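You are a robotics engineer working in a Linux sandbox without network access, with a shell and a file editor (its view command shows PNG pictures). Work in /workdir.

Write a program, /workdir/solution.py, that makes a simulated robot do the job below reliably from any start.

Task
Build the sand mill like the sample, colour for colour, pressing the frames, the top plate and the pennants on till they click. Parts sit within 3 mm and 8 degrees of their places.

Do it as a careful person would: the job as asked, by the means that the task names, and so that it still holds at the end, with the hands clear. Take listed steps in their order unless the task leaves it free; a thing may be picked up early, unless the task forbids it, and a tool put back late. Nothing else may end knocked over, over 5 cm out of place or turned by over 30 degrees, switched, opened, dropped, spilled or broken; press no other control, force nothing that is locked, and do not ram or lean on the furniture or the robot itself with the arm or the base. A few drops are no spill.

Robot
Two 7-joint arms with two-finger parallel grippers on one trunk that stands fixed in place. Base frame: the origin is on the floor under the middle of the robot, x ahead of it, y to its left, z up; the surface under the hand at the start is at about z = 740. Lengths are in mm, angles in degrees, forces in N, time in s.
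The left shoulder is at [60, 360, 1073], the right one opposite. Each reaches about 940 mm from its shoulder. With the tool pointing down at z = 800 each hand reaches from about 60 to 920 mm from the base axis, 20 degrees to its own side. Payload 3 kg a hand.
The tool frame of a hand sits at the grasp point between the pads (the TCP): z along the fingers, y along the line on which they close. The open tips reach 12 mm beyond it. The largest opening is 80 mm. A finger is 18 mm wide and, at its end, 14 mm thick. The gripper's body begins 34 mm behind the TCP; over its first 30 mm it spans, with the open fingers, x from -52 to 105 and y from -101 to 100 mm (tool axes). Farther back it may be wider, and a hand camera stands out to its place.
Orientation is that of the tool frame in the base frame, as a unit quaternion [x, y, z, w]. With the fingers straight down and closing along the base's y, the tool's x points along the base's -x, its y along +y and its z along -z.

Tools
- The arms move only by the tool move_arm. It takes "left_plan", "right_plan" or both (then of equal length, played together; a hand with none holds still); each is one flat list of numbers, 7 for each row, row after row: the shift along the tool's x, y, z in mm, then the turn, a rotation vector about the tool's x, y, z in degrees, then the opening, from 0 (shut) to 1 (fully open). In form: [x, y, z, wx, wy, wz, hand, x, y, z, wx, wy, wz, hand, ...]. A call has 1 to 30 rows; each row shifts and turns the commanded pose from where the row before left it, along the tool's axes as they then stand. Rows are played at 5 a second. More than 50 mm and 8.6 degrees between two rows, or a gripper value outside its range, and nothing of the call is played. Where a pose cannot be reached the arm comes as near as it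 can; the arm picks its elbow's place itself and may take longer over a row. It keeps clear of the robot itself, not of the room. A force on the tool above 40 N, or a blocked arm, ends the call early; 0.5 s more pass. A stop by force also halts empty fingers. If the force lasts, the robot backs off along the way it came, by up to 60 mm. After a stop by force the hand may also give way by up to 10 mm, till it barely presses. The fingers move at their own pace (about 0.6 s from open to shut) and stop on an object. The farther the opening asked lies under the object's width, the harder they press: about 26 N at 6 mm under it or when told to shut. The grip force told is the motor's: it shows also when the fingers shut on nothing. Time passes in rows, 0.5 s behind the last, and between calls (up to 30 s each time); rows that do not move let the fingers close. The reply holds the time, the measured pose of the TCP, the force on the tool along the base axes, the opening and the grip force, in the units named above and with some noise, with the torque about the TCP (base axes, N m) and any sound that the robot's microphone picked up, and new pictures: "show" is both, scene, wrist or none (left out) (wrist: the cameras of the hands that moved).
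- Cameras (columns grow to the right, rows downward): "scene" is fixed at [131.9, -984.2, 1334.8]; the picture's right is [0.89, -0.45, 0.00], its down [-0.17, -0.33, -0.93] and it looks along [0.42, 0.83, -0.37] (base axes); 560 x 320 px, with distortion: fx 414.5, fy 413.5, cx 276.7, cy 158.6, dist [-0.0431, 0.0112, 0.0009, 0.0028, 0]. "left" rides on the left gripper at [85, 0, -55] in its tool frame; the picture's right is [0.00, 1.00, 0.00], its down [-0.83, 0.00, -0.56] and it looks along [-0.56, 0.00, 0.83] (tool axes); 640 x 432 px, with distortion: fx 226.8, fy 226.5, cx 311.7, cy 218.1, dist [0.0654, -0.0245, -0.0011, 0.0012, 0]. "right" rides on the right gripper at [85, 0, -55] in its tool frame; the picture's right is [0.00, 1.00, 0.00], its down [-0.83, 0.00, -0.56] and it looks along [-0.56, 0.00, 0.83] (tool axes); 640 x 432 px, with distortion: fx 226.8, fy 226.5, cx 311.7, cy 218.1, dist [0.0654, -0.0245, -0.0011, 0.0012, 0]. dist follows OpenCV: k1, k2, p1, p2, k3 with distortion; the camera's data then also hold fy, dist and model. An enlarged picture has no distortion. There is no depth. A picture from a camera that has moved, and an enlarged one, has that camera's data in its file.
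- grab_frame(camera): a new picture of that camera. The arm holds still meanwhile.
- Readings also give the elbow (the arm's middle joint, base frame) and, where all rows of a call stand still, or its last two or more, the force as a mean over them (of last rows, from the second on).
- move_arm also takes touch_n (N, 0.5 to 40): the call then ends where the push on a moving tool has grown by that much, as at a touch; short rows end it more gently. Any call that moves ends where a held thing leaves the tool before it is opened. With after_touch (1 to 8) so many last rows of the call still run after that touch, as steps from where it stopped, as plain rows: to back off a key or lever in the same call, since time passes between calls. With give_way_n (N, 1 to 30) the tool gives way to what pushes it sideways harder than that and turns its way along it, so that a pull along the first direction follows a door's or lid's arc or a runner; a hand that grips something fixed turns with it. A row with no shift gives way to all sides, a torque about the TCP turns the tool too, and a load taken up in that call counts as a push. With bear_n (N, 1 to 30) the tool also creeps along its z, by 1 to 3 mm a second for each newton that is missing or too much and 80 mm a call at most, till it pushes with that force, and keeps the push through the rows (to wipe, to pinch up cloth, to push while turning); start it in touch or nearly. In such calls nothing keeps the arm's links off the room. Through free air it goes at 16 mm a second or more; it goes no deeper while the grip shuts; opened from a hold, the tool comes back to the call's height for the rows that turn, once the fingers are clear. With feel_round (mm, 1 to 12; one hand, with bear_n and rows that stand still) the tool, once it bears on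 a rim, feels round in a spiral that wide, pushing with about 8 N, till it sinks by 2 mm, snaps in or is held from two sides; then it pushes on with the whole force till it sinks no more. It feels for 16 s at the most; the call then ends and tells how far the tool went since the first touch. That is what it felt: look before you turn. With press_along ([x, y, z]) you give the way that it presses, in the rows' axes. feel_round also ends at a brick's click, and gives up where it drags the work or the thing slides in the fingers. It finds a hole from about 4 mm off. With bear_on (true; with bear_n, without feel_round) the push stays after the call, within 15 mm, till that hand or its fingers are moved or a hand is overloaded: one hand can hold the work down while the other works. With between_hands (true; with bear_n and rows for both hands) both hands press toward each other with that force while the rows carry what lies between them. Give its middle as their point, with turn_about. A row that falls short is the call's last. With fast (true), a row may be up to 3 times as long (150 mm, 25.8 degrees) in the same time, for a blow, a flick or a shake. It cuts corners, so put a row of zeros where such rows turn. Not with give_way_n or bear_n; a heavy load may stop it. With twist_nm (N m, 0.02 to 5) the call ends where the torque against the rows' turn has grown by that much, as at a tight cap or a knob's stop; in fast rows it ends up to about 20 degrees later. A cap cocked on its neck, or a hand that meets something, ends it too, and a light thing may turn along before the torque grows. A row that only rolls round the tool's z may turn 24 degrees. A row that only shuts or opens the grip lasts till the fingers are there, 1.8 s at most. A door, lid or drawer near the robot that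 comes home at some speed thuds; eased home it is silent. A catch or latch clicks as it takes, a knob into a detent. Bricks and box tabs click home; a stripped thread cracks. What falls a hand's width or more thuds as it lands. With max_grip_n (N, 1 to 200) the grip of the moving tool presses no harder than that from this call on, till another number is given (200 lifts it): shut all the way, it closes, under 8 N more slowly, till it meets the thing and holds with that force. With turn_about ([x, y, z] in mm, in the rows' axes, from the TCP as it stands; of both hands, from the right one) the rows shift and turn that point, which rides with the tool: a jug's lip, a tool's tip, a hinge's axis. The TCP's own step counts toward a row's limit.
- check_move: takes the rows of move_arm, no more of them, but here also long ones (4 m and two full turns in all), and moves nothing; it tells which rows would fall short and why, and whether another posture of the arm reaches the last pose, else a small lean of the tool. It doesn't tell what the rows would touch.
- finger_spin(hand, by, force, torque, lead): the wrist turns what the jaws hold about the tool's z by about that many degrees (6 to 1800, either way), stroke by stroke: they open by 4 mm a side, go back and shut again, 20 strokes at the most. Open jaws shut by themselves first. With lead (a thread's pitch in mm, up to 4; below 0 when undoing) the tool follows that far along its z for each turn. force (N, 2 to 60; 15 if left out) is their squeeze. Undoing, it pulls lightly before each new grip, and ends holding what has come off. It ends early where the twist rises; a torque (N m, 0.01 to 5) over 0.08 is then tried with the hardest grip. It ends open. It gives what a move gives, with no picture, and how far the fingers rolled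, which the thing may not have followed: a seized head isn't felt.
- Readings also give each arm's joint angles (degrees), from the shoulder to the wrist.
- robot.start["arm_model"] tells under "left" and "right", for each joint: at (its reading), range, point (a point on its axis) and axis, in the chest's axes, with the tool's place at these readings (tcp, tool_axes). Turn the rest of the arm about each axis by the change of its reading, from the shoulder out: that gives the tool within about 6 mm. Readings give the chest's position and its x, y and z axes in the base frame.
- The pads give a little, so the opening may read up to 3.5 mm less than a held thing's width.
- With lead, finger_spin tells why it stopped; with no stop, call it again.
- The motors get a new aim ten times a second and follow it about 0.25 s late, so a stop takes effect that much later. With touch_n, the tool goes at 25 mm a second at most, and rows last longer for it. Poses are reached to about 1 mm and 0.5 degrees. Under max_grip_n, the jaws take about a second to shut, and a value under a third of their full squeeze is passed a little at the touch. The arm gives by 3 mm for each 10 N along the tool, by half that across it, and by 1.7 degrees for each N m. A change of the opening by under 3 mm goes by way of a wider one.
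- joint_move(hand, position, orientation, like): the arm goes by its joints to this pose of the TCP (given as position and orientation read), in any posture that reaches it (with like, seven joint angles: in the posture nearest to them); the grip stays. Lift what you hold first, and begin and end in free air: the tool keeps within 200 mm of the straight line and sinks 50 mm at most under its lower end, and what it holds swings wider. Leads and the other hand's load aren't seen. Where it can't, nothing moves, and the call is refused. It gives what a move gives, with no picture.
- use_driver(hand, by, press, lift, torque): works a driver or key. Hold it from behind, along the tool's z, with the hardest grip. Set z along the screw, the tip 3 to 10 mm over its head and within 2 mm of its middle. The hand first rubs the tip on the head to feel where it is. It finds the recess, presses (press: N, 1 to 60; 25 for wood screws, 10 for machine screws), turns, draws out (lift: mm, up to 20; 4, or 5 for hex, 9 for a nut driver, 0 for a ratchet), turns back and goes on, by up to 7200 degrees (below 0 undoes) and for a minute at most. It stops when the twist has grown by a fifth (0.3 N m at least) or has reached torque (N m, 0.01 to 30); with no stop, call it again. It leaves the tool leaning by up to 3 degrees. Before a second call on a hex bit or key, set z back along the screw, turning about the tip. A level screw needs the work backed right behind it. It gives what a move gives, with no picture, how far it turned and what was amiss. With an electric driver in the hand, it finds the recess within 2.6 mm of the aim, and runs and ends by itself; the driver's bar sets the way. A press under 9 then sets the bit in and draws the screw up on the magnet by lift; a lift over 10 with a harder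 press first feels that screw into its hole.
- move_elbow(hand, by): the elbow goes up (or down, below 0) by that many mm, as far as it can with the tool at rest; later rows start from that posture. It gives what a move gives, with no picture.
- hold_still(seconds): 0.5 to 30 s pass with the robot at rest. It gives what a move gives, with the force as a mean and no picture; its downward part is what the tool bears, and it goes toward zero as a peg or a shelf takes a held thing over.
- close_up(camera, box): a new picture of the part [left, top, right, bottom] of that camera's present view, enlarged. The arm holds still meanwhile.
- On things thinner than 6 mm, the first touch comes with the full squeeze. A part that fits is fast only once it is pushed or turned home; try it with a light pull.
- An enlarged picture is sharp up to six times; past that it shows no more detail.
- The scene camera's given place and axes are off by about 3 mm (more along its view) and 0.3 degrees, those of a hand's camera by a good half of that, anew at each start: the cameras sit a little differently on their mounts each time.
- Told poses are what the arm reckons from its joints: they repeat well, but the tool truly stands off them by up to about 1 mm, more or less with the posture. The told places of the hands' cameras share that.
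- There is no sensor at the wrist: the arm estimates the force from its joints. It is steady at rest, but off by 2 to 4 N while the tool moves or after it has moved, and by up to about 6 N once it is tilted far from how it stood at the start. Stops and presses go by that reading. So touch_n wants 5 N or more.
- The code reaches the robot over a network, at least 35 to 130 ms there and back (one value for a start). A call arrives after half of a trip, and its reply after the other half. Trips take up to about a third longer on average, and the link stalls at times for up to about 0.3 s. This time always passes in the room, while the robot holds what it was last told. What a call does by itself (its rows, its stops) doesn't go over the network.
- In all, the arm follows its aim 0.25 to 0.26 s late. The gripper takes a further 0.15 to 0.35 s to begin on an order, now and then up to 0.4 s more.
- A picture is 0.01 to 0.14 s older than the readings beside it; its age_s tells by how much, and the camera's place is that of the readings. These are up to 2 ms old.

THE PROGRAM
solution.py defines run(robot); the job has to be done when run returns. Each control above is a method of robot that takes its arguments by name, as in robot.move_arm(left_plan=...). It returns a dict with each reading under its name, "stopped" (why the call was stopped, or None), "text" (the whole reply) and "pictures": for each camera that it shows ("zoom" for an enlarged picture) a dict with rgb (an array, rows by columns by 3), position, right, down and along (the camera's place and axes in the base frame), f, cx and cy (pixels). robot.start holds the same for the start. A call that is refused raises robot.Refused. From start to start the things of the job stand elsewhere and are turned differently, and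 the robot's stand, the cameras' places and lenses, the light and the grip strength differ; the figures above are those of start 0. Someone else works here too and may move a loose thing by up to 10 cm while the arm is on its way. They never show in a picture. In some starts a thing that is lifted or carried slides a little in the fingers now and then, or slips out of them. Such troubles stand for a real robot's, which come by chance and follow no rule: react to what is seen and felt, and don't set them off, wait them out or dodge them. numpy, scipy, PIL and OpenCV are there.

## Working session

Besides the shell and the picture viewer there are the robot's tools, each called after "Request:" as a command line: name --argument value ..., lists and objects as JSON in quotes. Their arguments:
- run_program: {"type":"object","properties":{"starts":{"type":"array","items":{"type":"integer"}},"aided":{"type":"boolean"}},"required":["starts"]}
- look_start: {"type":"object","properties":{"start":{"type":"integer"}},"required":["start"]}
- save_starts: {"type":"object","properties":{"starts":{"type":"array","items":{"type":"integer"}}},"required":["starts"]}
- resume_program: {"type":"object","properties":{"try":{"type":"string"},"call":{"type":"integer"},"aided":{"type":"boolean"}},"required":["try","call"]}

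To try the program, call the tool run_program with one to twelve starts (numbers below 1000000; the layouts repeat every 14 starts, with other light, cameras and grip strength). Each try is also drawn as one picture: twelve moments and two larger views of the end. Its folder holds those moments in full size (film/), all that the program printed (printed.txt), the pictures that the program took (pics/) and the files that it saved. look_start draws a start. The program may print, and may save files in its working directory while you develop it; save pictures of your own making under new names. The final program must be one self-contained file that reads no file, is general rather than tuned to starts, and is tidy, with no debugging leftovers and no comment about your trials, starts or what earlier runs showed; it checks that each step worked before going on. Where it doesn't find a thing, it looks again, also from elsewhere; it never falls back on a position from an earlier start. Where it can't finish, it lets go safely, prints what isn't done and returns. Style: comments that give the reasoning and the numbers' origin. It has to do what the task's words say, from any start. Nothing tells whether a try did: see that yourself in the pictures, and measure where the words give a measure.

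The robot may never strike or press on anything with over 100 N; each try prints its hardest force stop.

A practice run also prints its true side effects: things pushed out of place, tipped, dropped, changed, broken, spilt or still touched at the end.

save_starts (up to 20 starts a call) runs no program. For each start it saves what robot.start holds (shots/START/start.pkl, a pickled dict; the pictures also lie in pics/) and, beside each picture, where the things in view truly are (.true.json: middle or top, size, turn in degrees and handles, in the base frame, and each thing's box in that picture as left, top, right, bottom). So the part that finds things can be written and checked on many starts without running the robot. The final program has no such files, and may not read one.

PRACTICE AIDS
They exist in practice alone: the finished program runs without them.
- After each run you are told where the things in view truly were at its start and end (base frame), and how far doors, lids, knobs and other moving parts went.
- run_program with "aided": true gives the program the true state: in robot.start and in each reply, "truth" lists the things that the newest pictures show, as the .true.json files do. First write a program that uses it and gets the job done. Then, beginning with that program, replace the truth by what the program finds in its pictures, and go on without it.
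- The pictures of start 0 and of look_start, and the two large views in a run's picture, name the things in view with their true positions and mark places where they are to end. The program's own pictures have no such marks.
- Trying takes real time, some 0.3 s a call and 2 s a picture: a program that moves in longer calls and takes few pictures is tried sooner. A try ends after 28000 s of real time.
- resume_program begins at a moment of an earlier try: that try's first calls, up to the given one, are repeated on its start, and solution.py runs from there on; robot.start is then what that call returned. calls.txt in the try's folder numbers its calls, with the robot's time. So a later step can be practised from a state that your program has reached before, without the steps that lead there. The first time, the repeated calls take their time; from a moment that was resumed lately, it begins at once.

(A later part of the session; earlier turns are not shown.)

View /workdir/runs/002_start1/pics/000_left.png

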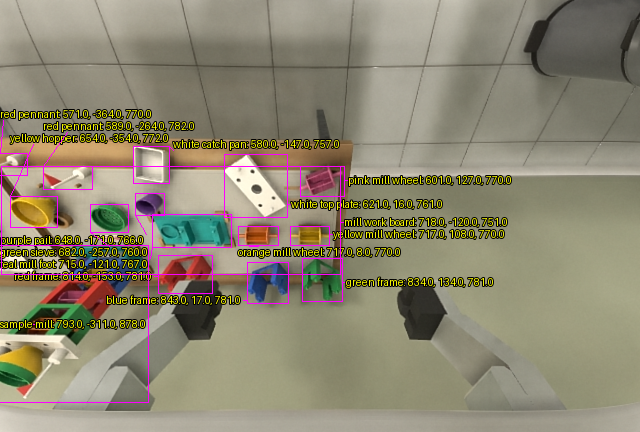

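```bash
mkdir -p /workdir/dev && cd /workdir && cat > dev/base.py <<'EOF'
import numpy as np, pickle, cv2
from scipy.spatial.transform import Rotation as Rot

CAM_P = np.array([85., 0, -55])
CAM_R = np.array([[0, 1, 0], [-0.8275, 0, -0.5615], [-0.5615, 0, 0.8275]]).T  # columns: right, down, along

class Bot:
    def __init__(s, robot):
        s.r = robot; s.last = robot.start; s.n = 0
        s.cmd = {h: s.pose(h) for h in ('left', 'right')}
        s.grip = {h: min(1, s.last[h + '_finger_gap'] / 80) for h in ('left', 'right')}
    def pose(s, h):
        return np.array(s.last[h + '_position'], float), Rot.from_quat(s.last[h + '_orientation']).as_matrix()
    def take(s, rep):
        d = dict(s.last); d.update(rep); s.last = d
        return rep
    def rows(s, h, p, R, g, step=45, turn=8):
        p0, R0 = s.cmd[h]
        rv = Rot.from_matrix(R0.T @ R).as_rotvec()
        n = max(1, int(np.ceil(max(np.linalg.norm(p - p0) / step, np.degrees(np.linalg.norm(rv)) / turn))))
        out = []; Rc = R0
        for i in range(n):
            out.append(list(Rc.T @ (p - p0) / n) + list(np.degrees(rv) / n) + [g])
            Rc = Rc @ Rot.from_rotvec(rv / n).as_matrix()
        return out
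    def go(s, h, p, R=None, g=None, step=45, turn=8, **kw):
        p = np.array(p, float)
        if R is None: R = s.cmd[h][1]
        if g is None: g = s.grip[h]
        s.grip[h] = g
        rows = s.rows(h, p, R, g, step, turn)
        for i in range(0, len(rows), 30):
            rep = s.take(s.r.move_arm(**{h + '_plan': [float(x) for r in rows[i:i + 30] for x in r]}, **kw))
            if rep['stopped']: break
        s.cmd[h] = (p, R)
        e = np.linalg.norm(s.pose(h)[0] - p)
        if rep['stopped'] or e > 3:
            print('go', h, p, 'stopped', rep['stopped'], 'err', e, rep['text'][:300]); s.cmd[h] = s.pose(h)
        return rep
    def save(s, name, pic):
        pickle.dump(pic, open(name + '.pkl', 'wb'))
        cv2.imwrite(name + '.png', pic['rgb'][..., ::-1])
    def shot(s, cam, name):
        rep = s.take(s.r.grab_frame(camera=cam)); pic = rep['pictures'][cam]
        pic['truth'] = rep.get('truth'); s.save(name, pic); return pic
    def zoom(s, cam, box, name):
        rep = s.take(s.r.close_up(camera=cam, box=[int(b) for b in box])); pic = rep['pictures']['zoom']
        pic['truth'] = rep.get('truth'); s.save(name, pic); return pic

def cam_pose(target, dist, az, el):
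    """tool pose so that the camera looks at target along azimuth az, el degrees below level"""
    a, e = np.radians(az), np.radians(el)
    along = np.array([np.cos(a) * np.cos(e), np.sin(a) * np.cos(e), -np.sin(e)])
    right = np.array([-np.sin(a), np.cos(a), 0])
    down = np.cross(along, right)
    R = np.c_[right, down, along] @ CAM_R.T
    R = Rot.from_matrix(R).as_matrix()
    return np.array(target) - dist * along - R @ CAM_P, R

def down(yaw):
    return Rot.from_euler('z', yaw, degrees=True).as_matrix() @ np.diag([-1., 1, -1])

def proj(pic, P):
    d = np.atleast_2d(P) - pic['position']
    x, y = d @ pic['right'] / (d @ pic['along']), d @ pic['down'] / (d @ pic['along'])
    if 'dist' in pic and pic['dist'] is not None:
        k1, k2, p1, p2, k3 = pic['dist']; r2 = x * x + y * y
        k = 1 + k1 * r2 + k2 * r2 ** 2 + k3 * r2 ** 3
        x, y = x * k + 2 * p1 * x * y + p2 * (r2 + 2 * x * x), y * k + p1 * (r2 + 2 * y * y) + 2 * p2 * x * y
    return np.c_[pic['cx'] + pic['f'] * x, pic['cy'] + pic.get('fy', pic['f']) * y]
EOF
cat > dev/e1.py <<'EOF'
def run(robot):
    b = Bot(robot)
    print(robot.start.get('truth'))
    z = b.zoom('scene', [330, 115, 460, 245], 'sc_sample'); print({k: v for k, v in z.items() if k not in('rgb','truth')}, z['rgb'].shape)
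    S = np.array([793, -211, 878.])
    p, R = cam_pose(S + [0, 0, 0], 300, 0, 35)
    print(p)
    rep = b.go('right', p, R)
    print(rep['text'])
    pic = b.shot('right', 'r1')
    for i, zc in enumerate([775, 830, 890, 960]):
        u = proj(pic, [793, -211, zc])[0]
        z = b.zoom('right', [u[0] - 70, u[1] - 48, u[0] + 70, u[1] + 48], f'r1_{i}'); print({k: v for k, v in z.items() if k not in('rgb','truth')}, z['rgb'].shape)
    print(b.last['text'])
    p, R = cam_pose([715, 80, 760], 250, 0, 75)
    rep = b.go('left', p, R)
    pic = b.shot('left', 'l1')
    for t in pic['truth']:
        if 'board' in t['name'] or 'sample' in t['name']: continue
        u = proj(pic, t['centre'])[0]
        w = 75 if 'foot' in t['name'] else 54
        if not (w < u[0] < 640 - w and w < u[1] < 432 - w): continue
        z = b.zoom('left', [u[0] - w, u[1] - w * .7, u[0] + w, u[1] + w * .7], 'l1_' + t['name'].replace(' ', '_'))
EOF
cat dev/base.py dev/e1.py > solution.py
```

```text
(no output)
```

Request:
run_program --starts '[2]' --aided true

```text
start 2: the program ran to its end; ended at 5 s after 21 calls; force stops 0; side effects: none; picture: runs/003_start2/film.png
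truly, at the start (base frame, mm): white catch pan middle [598.0, -43.0, 760.0], turned 38.0 degrees; purple pail middle [566.0, -142.0, 754.0], turned 21.0 degrees; yellow mill wheel middle [717.0, 208.0, 770.0], turned -90.0 degrees; pink mill wheel middle [634.0, 185.0, 770.0], turned -90.0 degrees; orange mill wheel middle [717.0, 108.0, 770.0], turned -90.0 degrees; yellow hopper middle [690.0, -252.0, 773.0], turned -90.0 degrees; green sieve middle [682.0, -157.0, 760.0], turned -90.0 degrees; blue frame middle [844.0, 108.0, 781.0], turned -150.0 degrees; red frame middle [812.0, 0.0, 781.0], turned -90.0 degrees; green frame middle [790.0, 221.0, 781.0], turned -30.0 degrees; white top plate middle [630.0, 65.0, 761.0], turned -90.0 degrees; red pennant middle [834.0, -83.0, 782.0], turned -16.0 degrees; red pennant middle [620.0, -255.0, 782.0], turned -90.0 degrees; sample mill middle [793.0, -211.0, 878.0], turned -90.0 degrees; teal mill foot middle [715.0, -21.0, 767.0], turned -90.0 degrees; mill work board middle [718.0, -20.0, 751.0], turned -90.0 degrees
truly, at the end (base frame, mm): white catch pan middle [598.0, -43.0, 760.0], turned 38.0 degrees; purple pail middle [566.0, -142.0, 754.0], turned 21.0 degrees; yellow mill wheel middle [717.0, 208.0, 770.0], turned -90.0 degrees; pink mill wheel middle [634.0, 185.0, 770.0], turned -90.0 degrees; orange mill wheel middle [717.0, 108.0, 770.0], turned -90.0 degrees; yellow hopper middle [690.0, -252.0, 773.0], turned -90.0 degrees; green sieve middle [682.0, -157.0, 760.0], turned -90.0 degrees; blue frame middle [844.0, 108.0, 781.0], turned -150.0 degrees; red frame middle [812.0, 0.0, 781.0], turned -90.0 degrees; green frame middle [790.0, 221.0, 781.0], turned -30.0 degrees; white top plate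 middle [630.0, 65.0, 761.0], turned -90.0 degrees; red pennant middle [834.0, -83.0, 782.0], turned -16.0 degrees; red pennant middle [620.0, -255.0, 782.0], turned -90.0 degrees; teal mill foot middle [715.0, -21.0, 767.0], turned -90.0 degrees; mill work board middle [718.0, -20.0, 751.0], turned -90.0 degrees; sample mill middle [793.0, -211.0, 878.0], turned -90.0 degrees
0], 'yaw': -90.0, 'tilt': 0, 'foot_top_z': [752.0, 1003.0]}, {'name': 'teal mill foot', 'centre': [715.0, -21.0, 767.0], 'size': [132.0, 72.0, 30.0], 'yaw': -90.0, 'tilt': 0, 'foot_top_z': [752.0, 782.0]}, {'name': 'mill work board', 'centre': [718.0, -20.0, 751.0], 'size': [560.0, 255.0, 23.0], 'yaw': -90.0, 'tilt': 0, 'foot_top_z': [740.0, 763.0]}]
{'position': array([ 287.5,  558.1, 1414.6]), 'right': array([-0.8506, -0.5258,  0.    ]), 'down': array([-0.3231,  0.5227, -0.7889]), 'along': array([ 0.4148, -0.671 , -0.6145]), 'f': 1005.9, 'cx': -8.3, 'cy': 106.8, 'age_s': 0.04} (318, 560, 3)
[ 646.26067577 -211.         1028.91271522]
time_s: 1.4
left_position: [657.0, 219.2, 1032.6]
left_orientation: [0.001, 1.0, 0.001, 0.0]
left_ft_force: [-1.2, 0.9, 0.4]
left_wrist_torque: [-0.06, -0.15, 0.01]
left_finger_gap: 80.0
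left_gripper_force: 0.1
left_joint angles: [9.0, 13.2, 4.6, 107.1, -1.3, 59.7, 14.0]
left_elbow: [209.1, 330.0, 1362.2]
right_position: [646.0, -211.4, 1028.4]
right_orientation: [0.001, 0.984, 0.0, 0.181]
right_ft_force: [-1.1, -0.9, 2.0]
right_wrist_torque: [-0.07, -0.04, 0.06]
right_finger_gap: 80.0
right_gripper_force: 0.1
right_joint angles: [10.0, 4.4, 4.7, 126.4, -11.4, 29.5, 23.7]
right_elbow: [164.1, -335.0, 1381.9]
right joints allow a turn about the tool's z of: [90.0, -230.0]
chest position: [0.2, 0.1, 1072.9]
chest axes: [[1.0, 0.0001, -0.0002], [-0.0001, 1.0, 0.0], [0.0002, 0.0, 1.0]]
{'position': array([ 546.9, -210.6, 1049.3]), 'right': array([ 0.0022,  1.    , -0.0013]), 'down': array([ 5.708e-01, -2.000e-04,  8.211e-01]), 'along': array([ 0.8211, -0.0025, -0.5708]), 'f': 1041.0, 'cx': 319.0, 'cy': 462.9, 'age_s': 0.033} (435, 640, 3)
{'position': array([ 546.9, -210.5, 1049.3]), 'right': array([ 0.0019,  1.    , -0.0013]), 'down': array([ 5.707e-01, -1.000e-04,  8.212e-01]), 'along': array([ 0.8212, -0.0023, -0.5707]), 'f': 1033.0, 'cx': 318.9, 'cy': 339.7, 'age_s': 0.023} (435, 640, 3)
{'position': array([ 546.9, -210.5, 1049.3]), 'right': array([ 0.0018,  1.    , -0.0013]), 'down': array([0.5705, 0.    , 0.8213]), 'along': array([ 0.8213, -0.0022, -0.5705]), 'f': 1029.9, 'cx': 319.0, 'cy': 186.2, 'age_s': 0.034} (435, 640, 3)
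{'position': array([ 546.8, -210.4, 1049.3]), 'right': array([ 0.0017,  1.    , -0.0013]), 'down': array([5.703e-01, 1.000e-04, 8.214e-01]), 'along': array([ 0.8214, -0.0021, -0.5703]), 'f': 1039.0, 'cx': 319.0, 'cy': -54.3, 'age_s': 0.034} (435, 640, 3)
4.58 times; it has an f, cx and cy of its own
```

```bash
cd /workdir; ls runs/003_start2 runs/003_start2/*/; cat > dev/mont.py <<'EOF'
import sys, cv2, numpy as np
def mont(files, out, cols=2, w=None):
    ims=[cv2.imread(f) if isinstance(f,str) else f for f in files]
    if w: ims=[cv2.resize(i,(w,int(i.shape[0]*w/i.shape[1])),interpolation=cv2.INTER_AREA if w<i.shape[1] else cv2.INTER_CUBIC) for i in ims]
    H=max(i.shape[0] for i in ims); W=max(i.shape[1] for i in ims)
    rows=(len(ims)+cols-1)//cols
    M=np.zeros((rows*H,cols*W,3),np.uint8)
    for k,i in enumerate(ims): M[k//cols*H:k//cols*H+i.shape[0],k%cols*W:k%cols*W+i.shape[1]]=i
    cv2.imwrite(out,M)
if __name__=='__main__':
    mont(sys.argv[4:],sys.argv[1],int(sys.argv[2]),int(sys.argv[3]))
EOF
cd runs/003_start2; python3 ../../dev/mont.py /workdir/pics/m1.png 2 0 r1_0.png r1_1.png r1_2.png r1_3.png
```

```text
runs/003_start2:
calls.txt
film
film.png
l1.pkl
l1.png
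l1_blue_frame.pkl
l1_blue_frame.png
l1_green_frame.pkl
l1_green_frame.png
l1_green_sieve.pkl
l1_green_sieve.png
l1_orange_mill_wheel.pkl
l1_orange_mill_wheel.png
l1_pink_mill_wheel.pkl
l1_pink_mill_wheel.png
l1_purple_pail.pkl
l1_purple_pail.png
l1_red_frame.pkl
l1_red_frame.png
l1_red_pennant.pkl
l1_red_pennant.png
l1_teal_mill_foot.pkl
l1_teal_mill_foot.png
l1_white_catch_pan.pkl
l1_white_catch_pan.png
l1_white_top_plate.pkl
l1_white_top_plate.png
l1_yellow_mill_wheel.pkl
l1_yellow_mill_wheel.png
pics
printed.txt
r1.pkl
r1.png
r1_0.pkl
r1_0.png
r1_1.pkl
r1_1.png
r1_2.pkl
r1_2.png
r1_3.pkl
r1_3.png
sc_sample.pkl
sc_sample.png
solution.py

runs/003_start2/film/:
00_0s.png
01_0s.png
02_0s.png
03_0s.png
04_0s.png
05_0s.png
06_5s.png
07_5s.png
08_5s.png
09_5s.png
10_5s.png
11_5s.png

runs/003_start2/pics/:
000_left.json
000_left.png
000_right.json
000_right.png
000_scene.json
000_scene.png
001_zoom.json
001_zoom.png
003_right.json
003_right.png
004_zoom.json
004_zoom.png
005_zoom.json
005_zoom.png
006_zoom.json
006_zoom.png
007_zoom.json
007_zoom.png
009_left.json
009_left.png
010_zoom.json
010_zoom.png
011_zoom.json
011_zoom.png
012_zoom.json
012_zoom.png
013_zoom.json
013_zoom.png
014_zoom.json
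014_zoom.png
015_zoom.json
015_zoom.png
016_zoom.json
016_zoom.png
017_zoom.json
017_zoom.png
018_zoom.json
018_zoom.png
019_zoom.json
019_zoom.png
020_zoom.json
020_zoom.png
021_zoom.json
021_zoom.png
```

View /workdir/pics/m1.png

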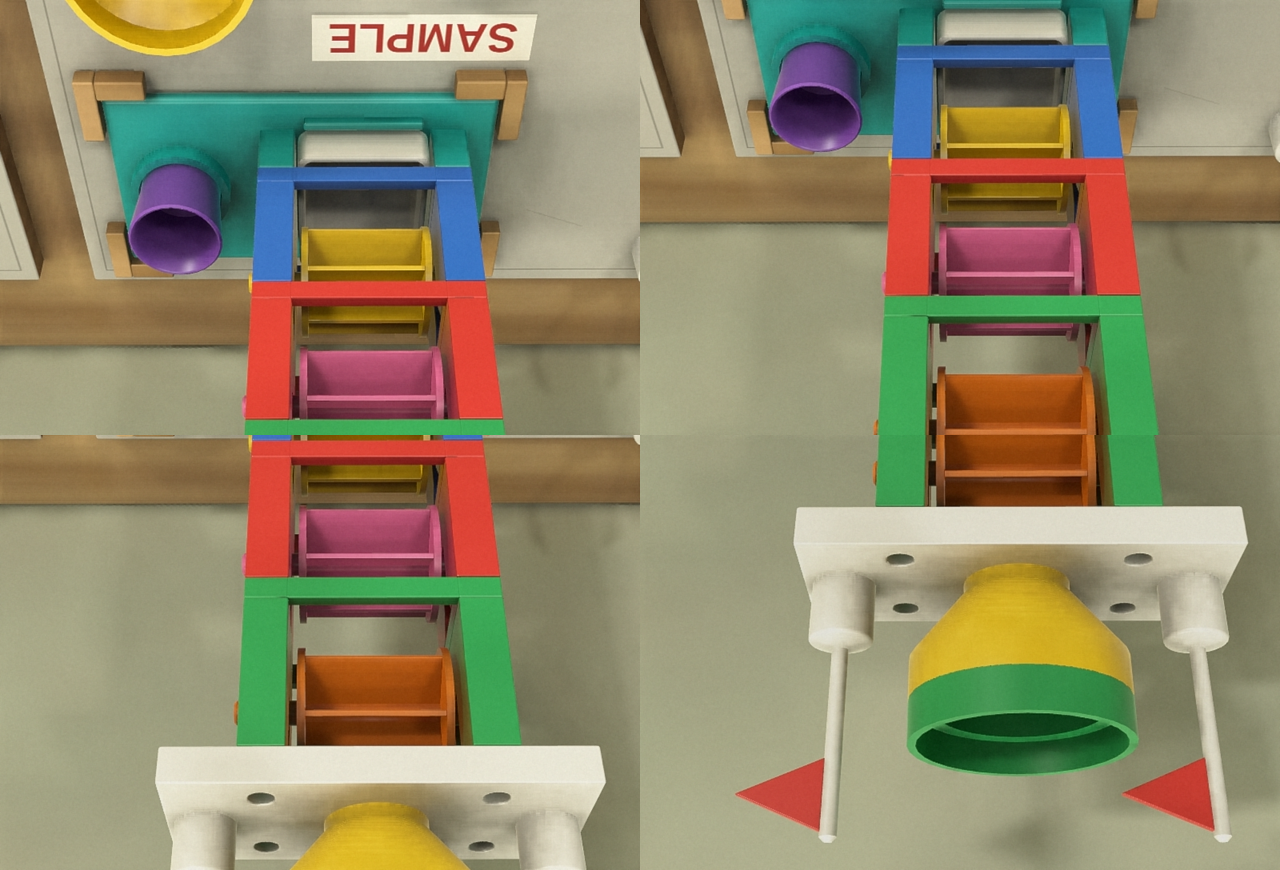

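View /workdir/runs/003_start2/film.png

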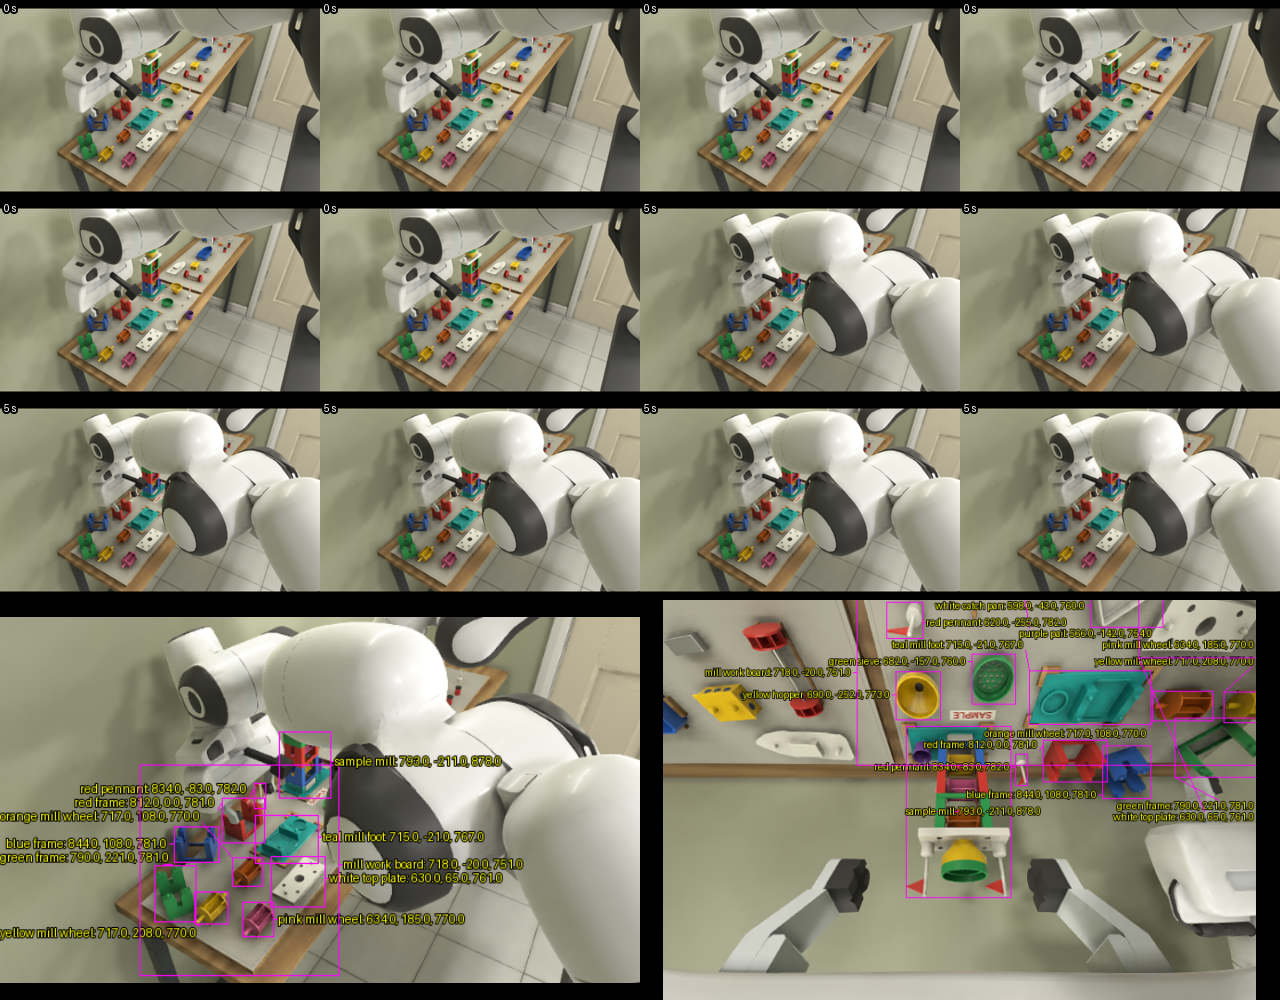

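```bash
cd /workdir/runs/003_start2; python3 ../../dev/mont.py /workdir/pics/m1.png 3 520 l1_teal_mill_foot.png l1_blue_frame.png l1_red_frame.png l1_green_frame.png l1_orange_mill_wheel.png l1_pink_mill_wheel.png l1_white_top_plate.png l1_white_catch_pan.png l1_red_pennant.png; cat calls.txt | head; head -c 3000 printed.txt
```

```text
1 0.1 s close_up
2 1.4 s move_arm
3 1.5 s grab_frame
4 1.6 s close_up
5 1.6 s close_up
6 1.8 s close_up
7 1.9 s close_up
8 3.6 s move_arm
9 3.6 s grab_frame
10 3.7 s close_up
[{'name': 'white catch pan', 'centre': [598.0, -43.0, 760.0], 'size': [44.0, 50.0, 16.0], 'yaw': 38.0, 'tilt': 0, 'foot_top_z': [752.0, 768.0]}, {'name': 'purple pail', 'centre': [566.0, -142.0, 754.0], 'size': [32.0, 30.0, 28.0], 'yaw': 21.0, 'tilt': 0, 'foot_top_z': [740.0, 768.0]}, {'name': 'yellow mill wheel', 'centre': [717.0, 208.0, 770.0], 'size': [76.0, 36.0, 36.0], 'yaw': -90.0, 'tilt': 2, 'foot_top_z': [751.0, 789.0]}, {'name': 'pink mill wheel', 'centre': [634.0, 185.0, 770.0], 'size': [76.0, 36.0, 36.0], 'yaw': -90.0, 'tilt': 2, 'foot_top_z': [751.0, 789.0]}, {'name': 'orange mill wheel', 'centre': [717.0, 108.0, 770.0], 'size': [76.0, 36.0, 36.0], 'yaw': -90.0, 'tilt': 2, 'foot_top_z': [751.0, 789.0]}, {'name': 'yellow hopper', 'centre': [690.0, -252.0, 773.0], 'size': [54.0, 54.0, 40.0], 'yaw': -90.0, 'tilt': 0, 'foot_top_z': [753.0, 793.0]}, {'name': 'green sieve', 'centre': [682.0, -157.0, 760.0], 'size': [54.0, 54.0, 17.0], 'yaw': -90.0, 'tilt': 0, 'foot_top_z': [752.0, 769.0]}, {'name': 'blue frame', 'centre': [844.0, 108.0, 781.0], 'size': [70.0, 48.0, 58.0], 'yaw': -150.0, 'tilt': 0, 'foot_top_z': [752.0, 810.0]}, {'name': 'red frame', 'centre': [812.0, 0.0, 781.0], 'size': [70.0, 48.0, 58.0], 'yaw': -90.0, 'tilt': 0, 'foot_top_z': [752.0, 810.0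]}, {'name': 'green frame', 'centre': [790.0, 221.0, 781.0], 'size': [70.0, 48.0, 58.0], 'yaw': -30.0, 'tilt': 0, 'foot_top_z': [752.0, 810.0]}, {'name': 'white top plate', 'centre': [630.0, 65.0, 761.0], 'size': [108.0, 48.0, 18.0], 'yaw': -90.0, 'tilt': 0, 'foot_top_z': [752.0, 770.0]}, {'name': 'red pennant', 'centre': [834.0, -83.0, 782.0], 'size': [30.0, 16.0, 61.0], 'yaw': -16.0, 'tilt': 0, 'foot_top_z': [752.0, 813.0]}, {'name': 'red pennant', 'centre': [620.0, -255.0, 782.0], 'size': [30.0, 16.0, 61.0], 'yaw': -90.0, 'tilt': 0, 'foot_top_z': [752.0, 813.0]}, {'name': 'sample mill', 'centre': [793.0, -211.0, 878.0], 'size': [141.0, 72.0, 251.0], 'yaw': -90.0, 'tilt': 0, 'foot_top_z': [752.0, 1003.0]}, {'name': 'teal mill foot', 'centre': [715.0, -21.0, 767.0], 'size': [132.0, 72.0, 30.0], 'yaw': -90.0, 'tilt': 0, 'foot_top_z': [752.0, 782.0]}, {'name': 'mill work board', 'centre': [718.0, -20.0, 751.0], 'size': [560.0, 255.0, 23.0], 'yaw': -90.0, 'tilt': 0, 'foot_top_z': [740.0, 763.0]}]
{'position': array([ 287.5,  558.1, 1414.6]), 'right': array([-0.8506, -0.5258,  0.    ]), 'down': array([-0.3231,  0.5227, -0.7889]), 'along': array([ 0.4148, -0.671 , -0.6145]), 'f': 1005.9, 'cx': -8.3, 'cy': 106.8, 'age_s': 0.04} (318, 560, 3)
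[ 646.26067577 -211.         1028.91271522]
time_s: 1.4
left_position: [657.0, 219.2, 1032.6]
left_orientation: [0.001, 1.0, 0.001, 0.0]
left_ft_force: [-1.2, 0.9, 0.4]
left_wrist_torque: [-0.06, -0.15, 0.01]
left_finger_gap: 80.0
left_gripper_force: 0.1
left_joint angles: [9.0, 13.2, 4.6, 107.1, -1.3, 59.7, 14.0]
left_elbow: [209.1, 330.0, 1362.2]
right_position: [646.0, -211.4, 1028.4]
right_orientation: [0.001, 0.984, 0.0, 0.181]
right_ft_force: [-1.1
```

View /workdir/pics/m1.png

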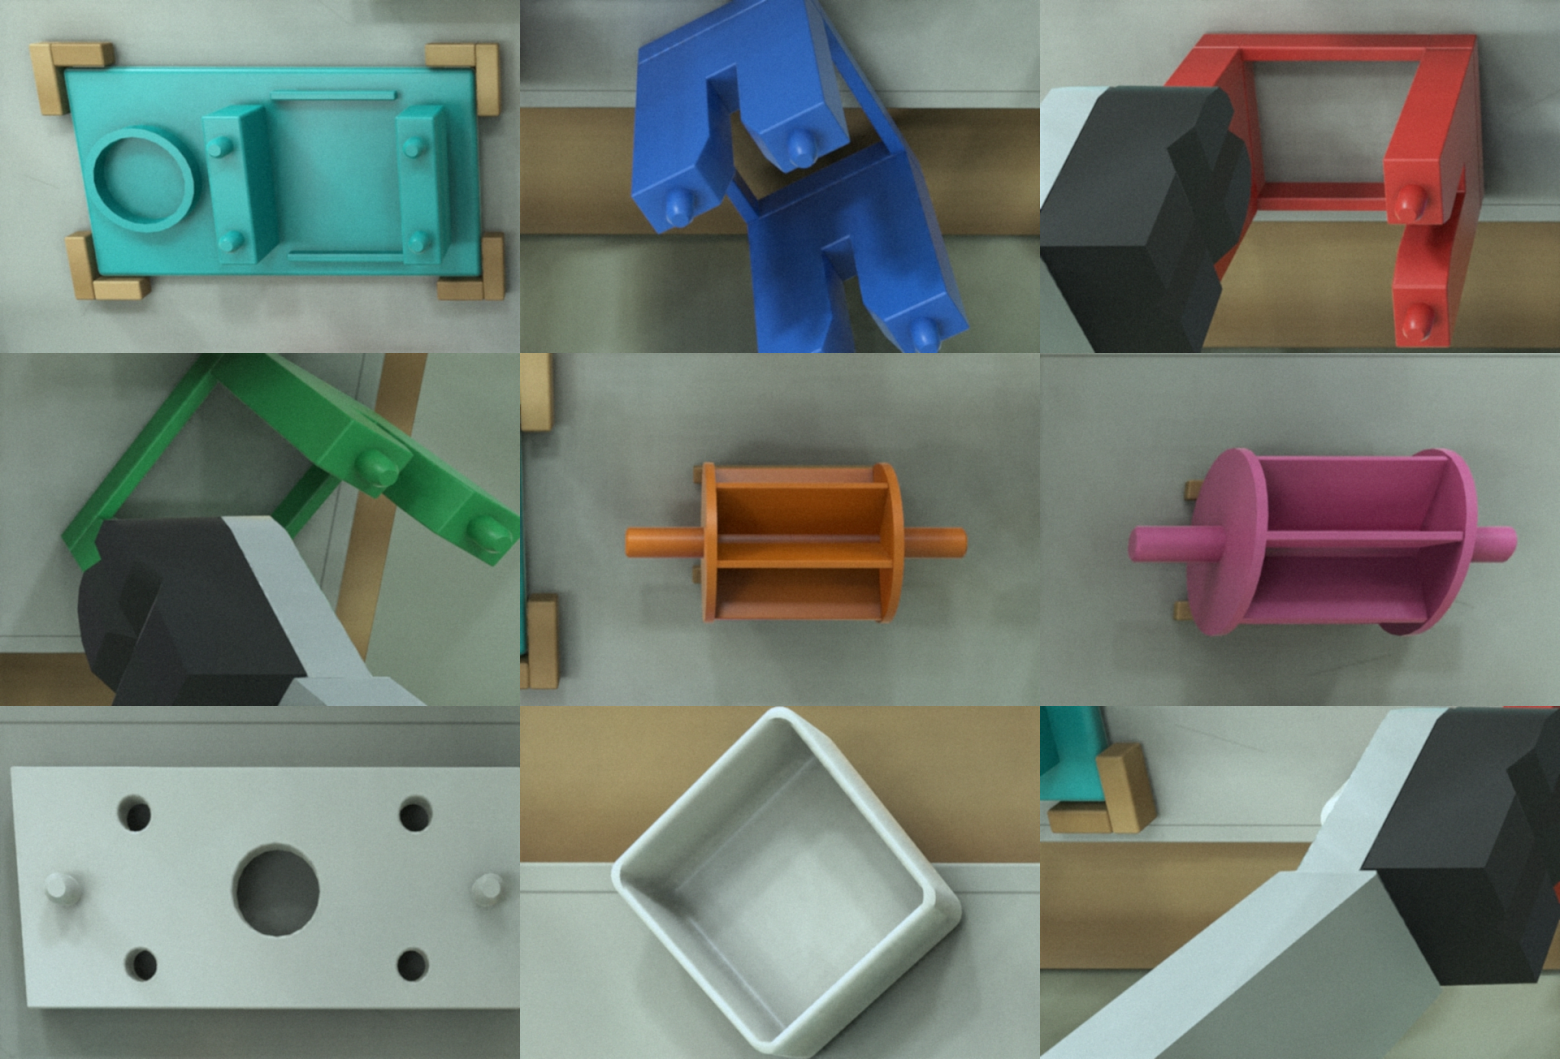

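```bash
cd /workdir; cat > dev/e2.py <<'EOF'
def run(robot):
    b = Bot(robot)
    T = {t['name']: t for t in robot.start['truth']}
    S = np.array(T['sample mill']['centre']); yaw = T['sample mill']['yaw'] + 90
    Rz = Rot.from_euler('z', yaw, degrees=True).as_matrix()
    F = S + Rz @ [-78, 190, 0]; F[2] = 760
    b.go('left', [450, 400, 1100])
    p, R = cam_pose(S + [0, 0, 0], 330, yaw, 35)
    rep = b.go('right', p, R)
    pic = b.shot('right', 'r1')
    u = proj(pic, S)[0]
    z = b.zoom('right', [u[0] - 150, u[1] - 90, u[0] + 150, u[1] + 112], 'samp')
    b.go('right', [450, -450, 1100], down(0))
    p, R = cam_pose(F + Rz @ [100, 0, 0], 420, yaw, 70)
    rep = b.go('left', p, R)
    pic = b.shot('left', 'l1')
    u = proj(pic, F)[0]
    z = b.zoom('left', [u[0] - 190, u[1] - 128, u[0] + 190, u[1] + 128], 'top')
EOF
cat dev/base.py dev/e2.py > solution.py
```

```text
(no output)
```

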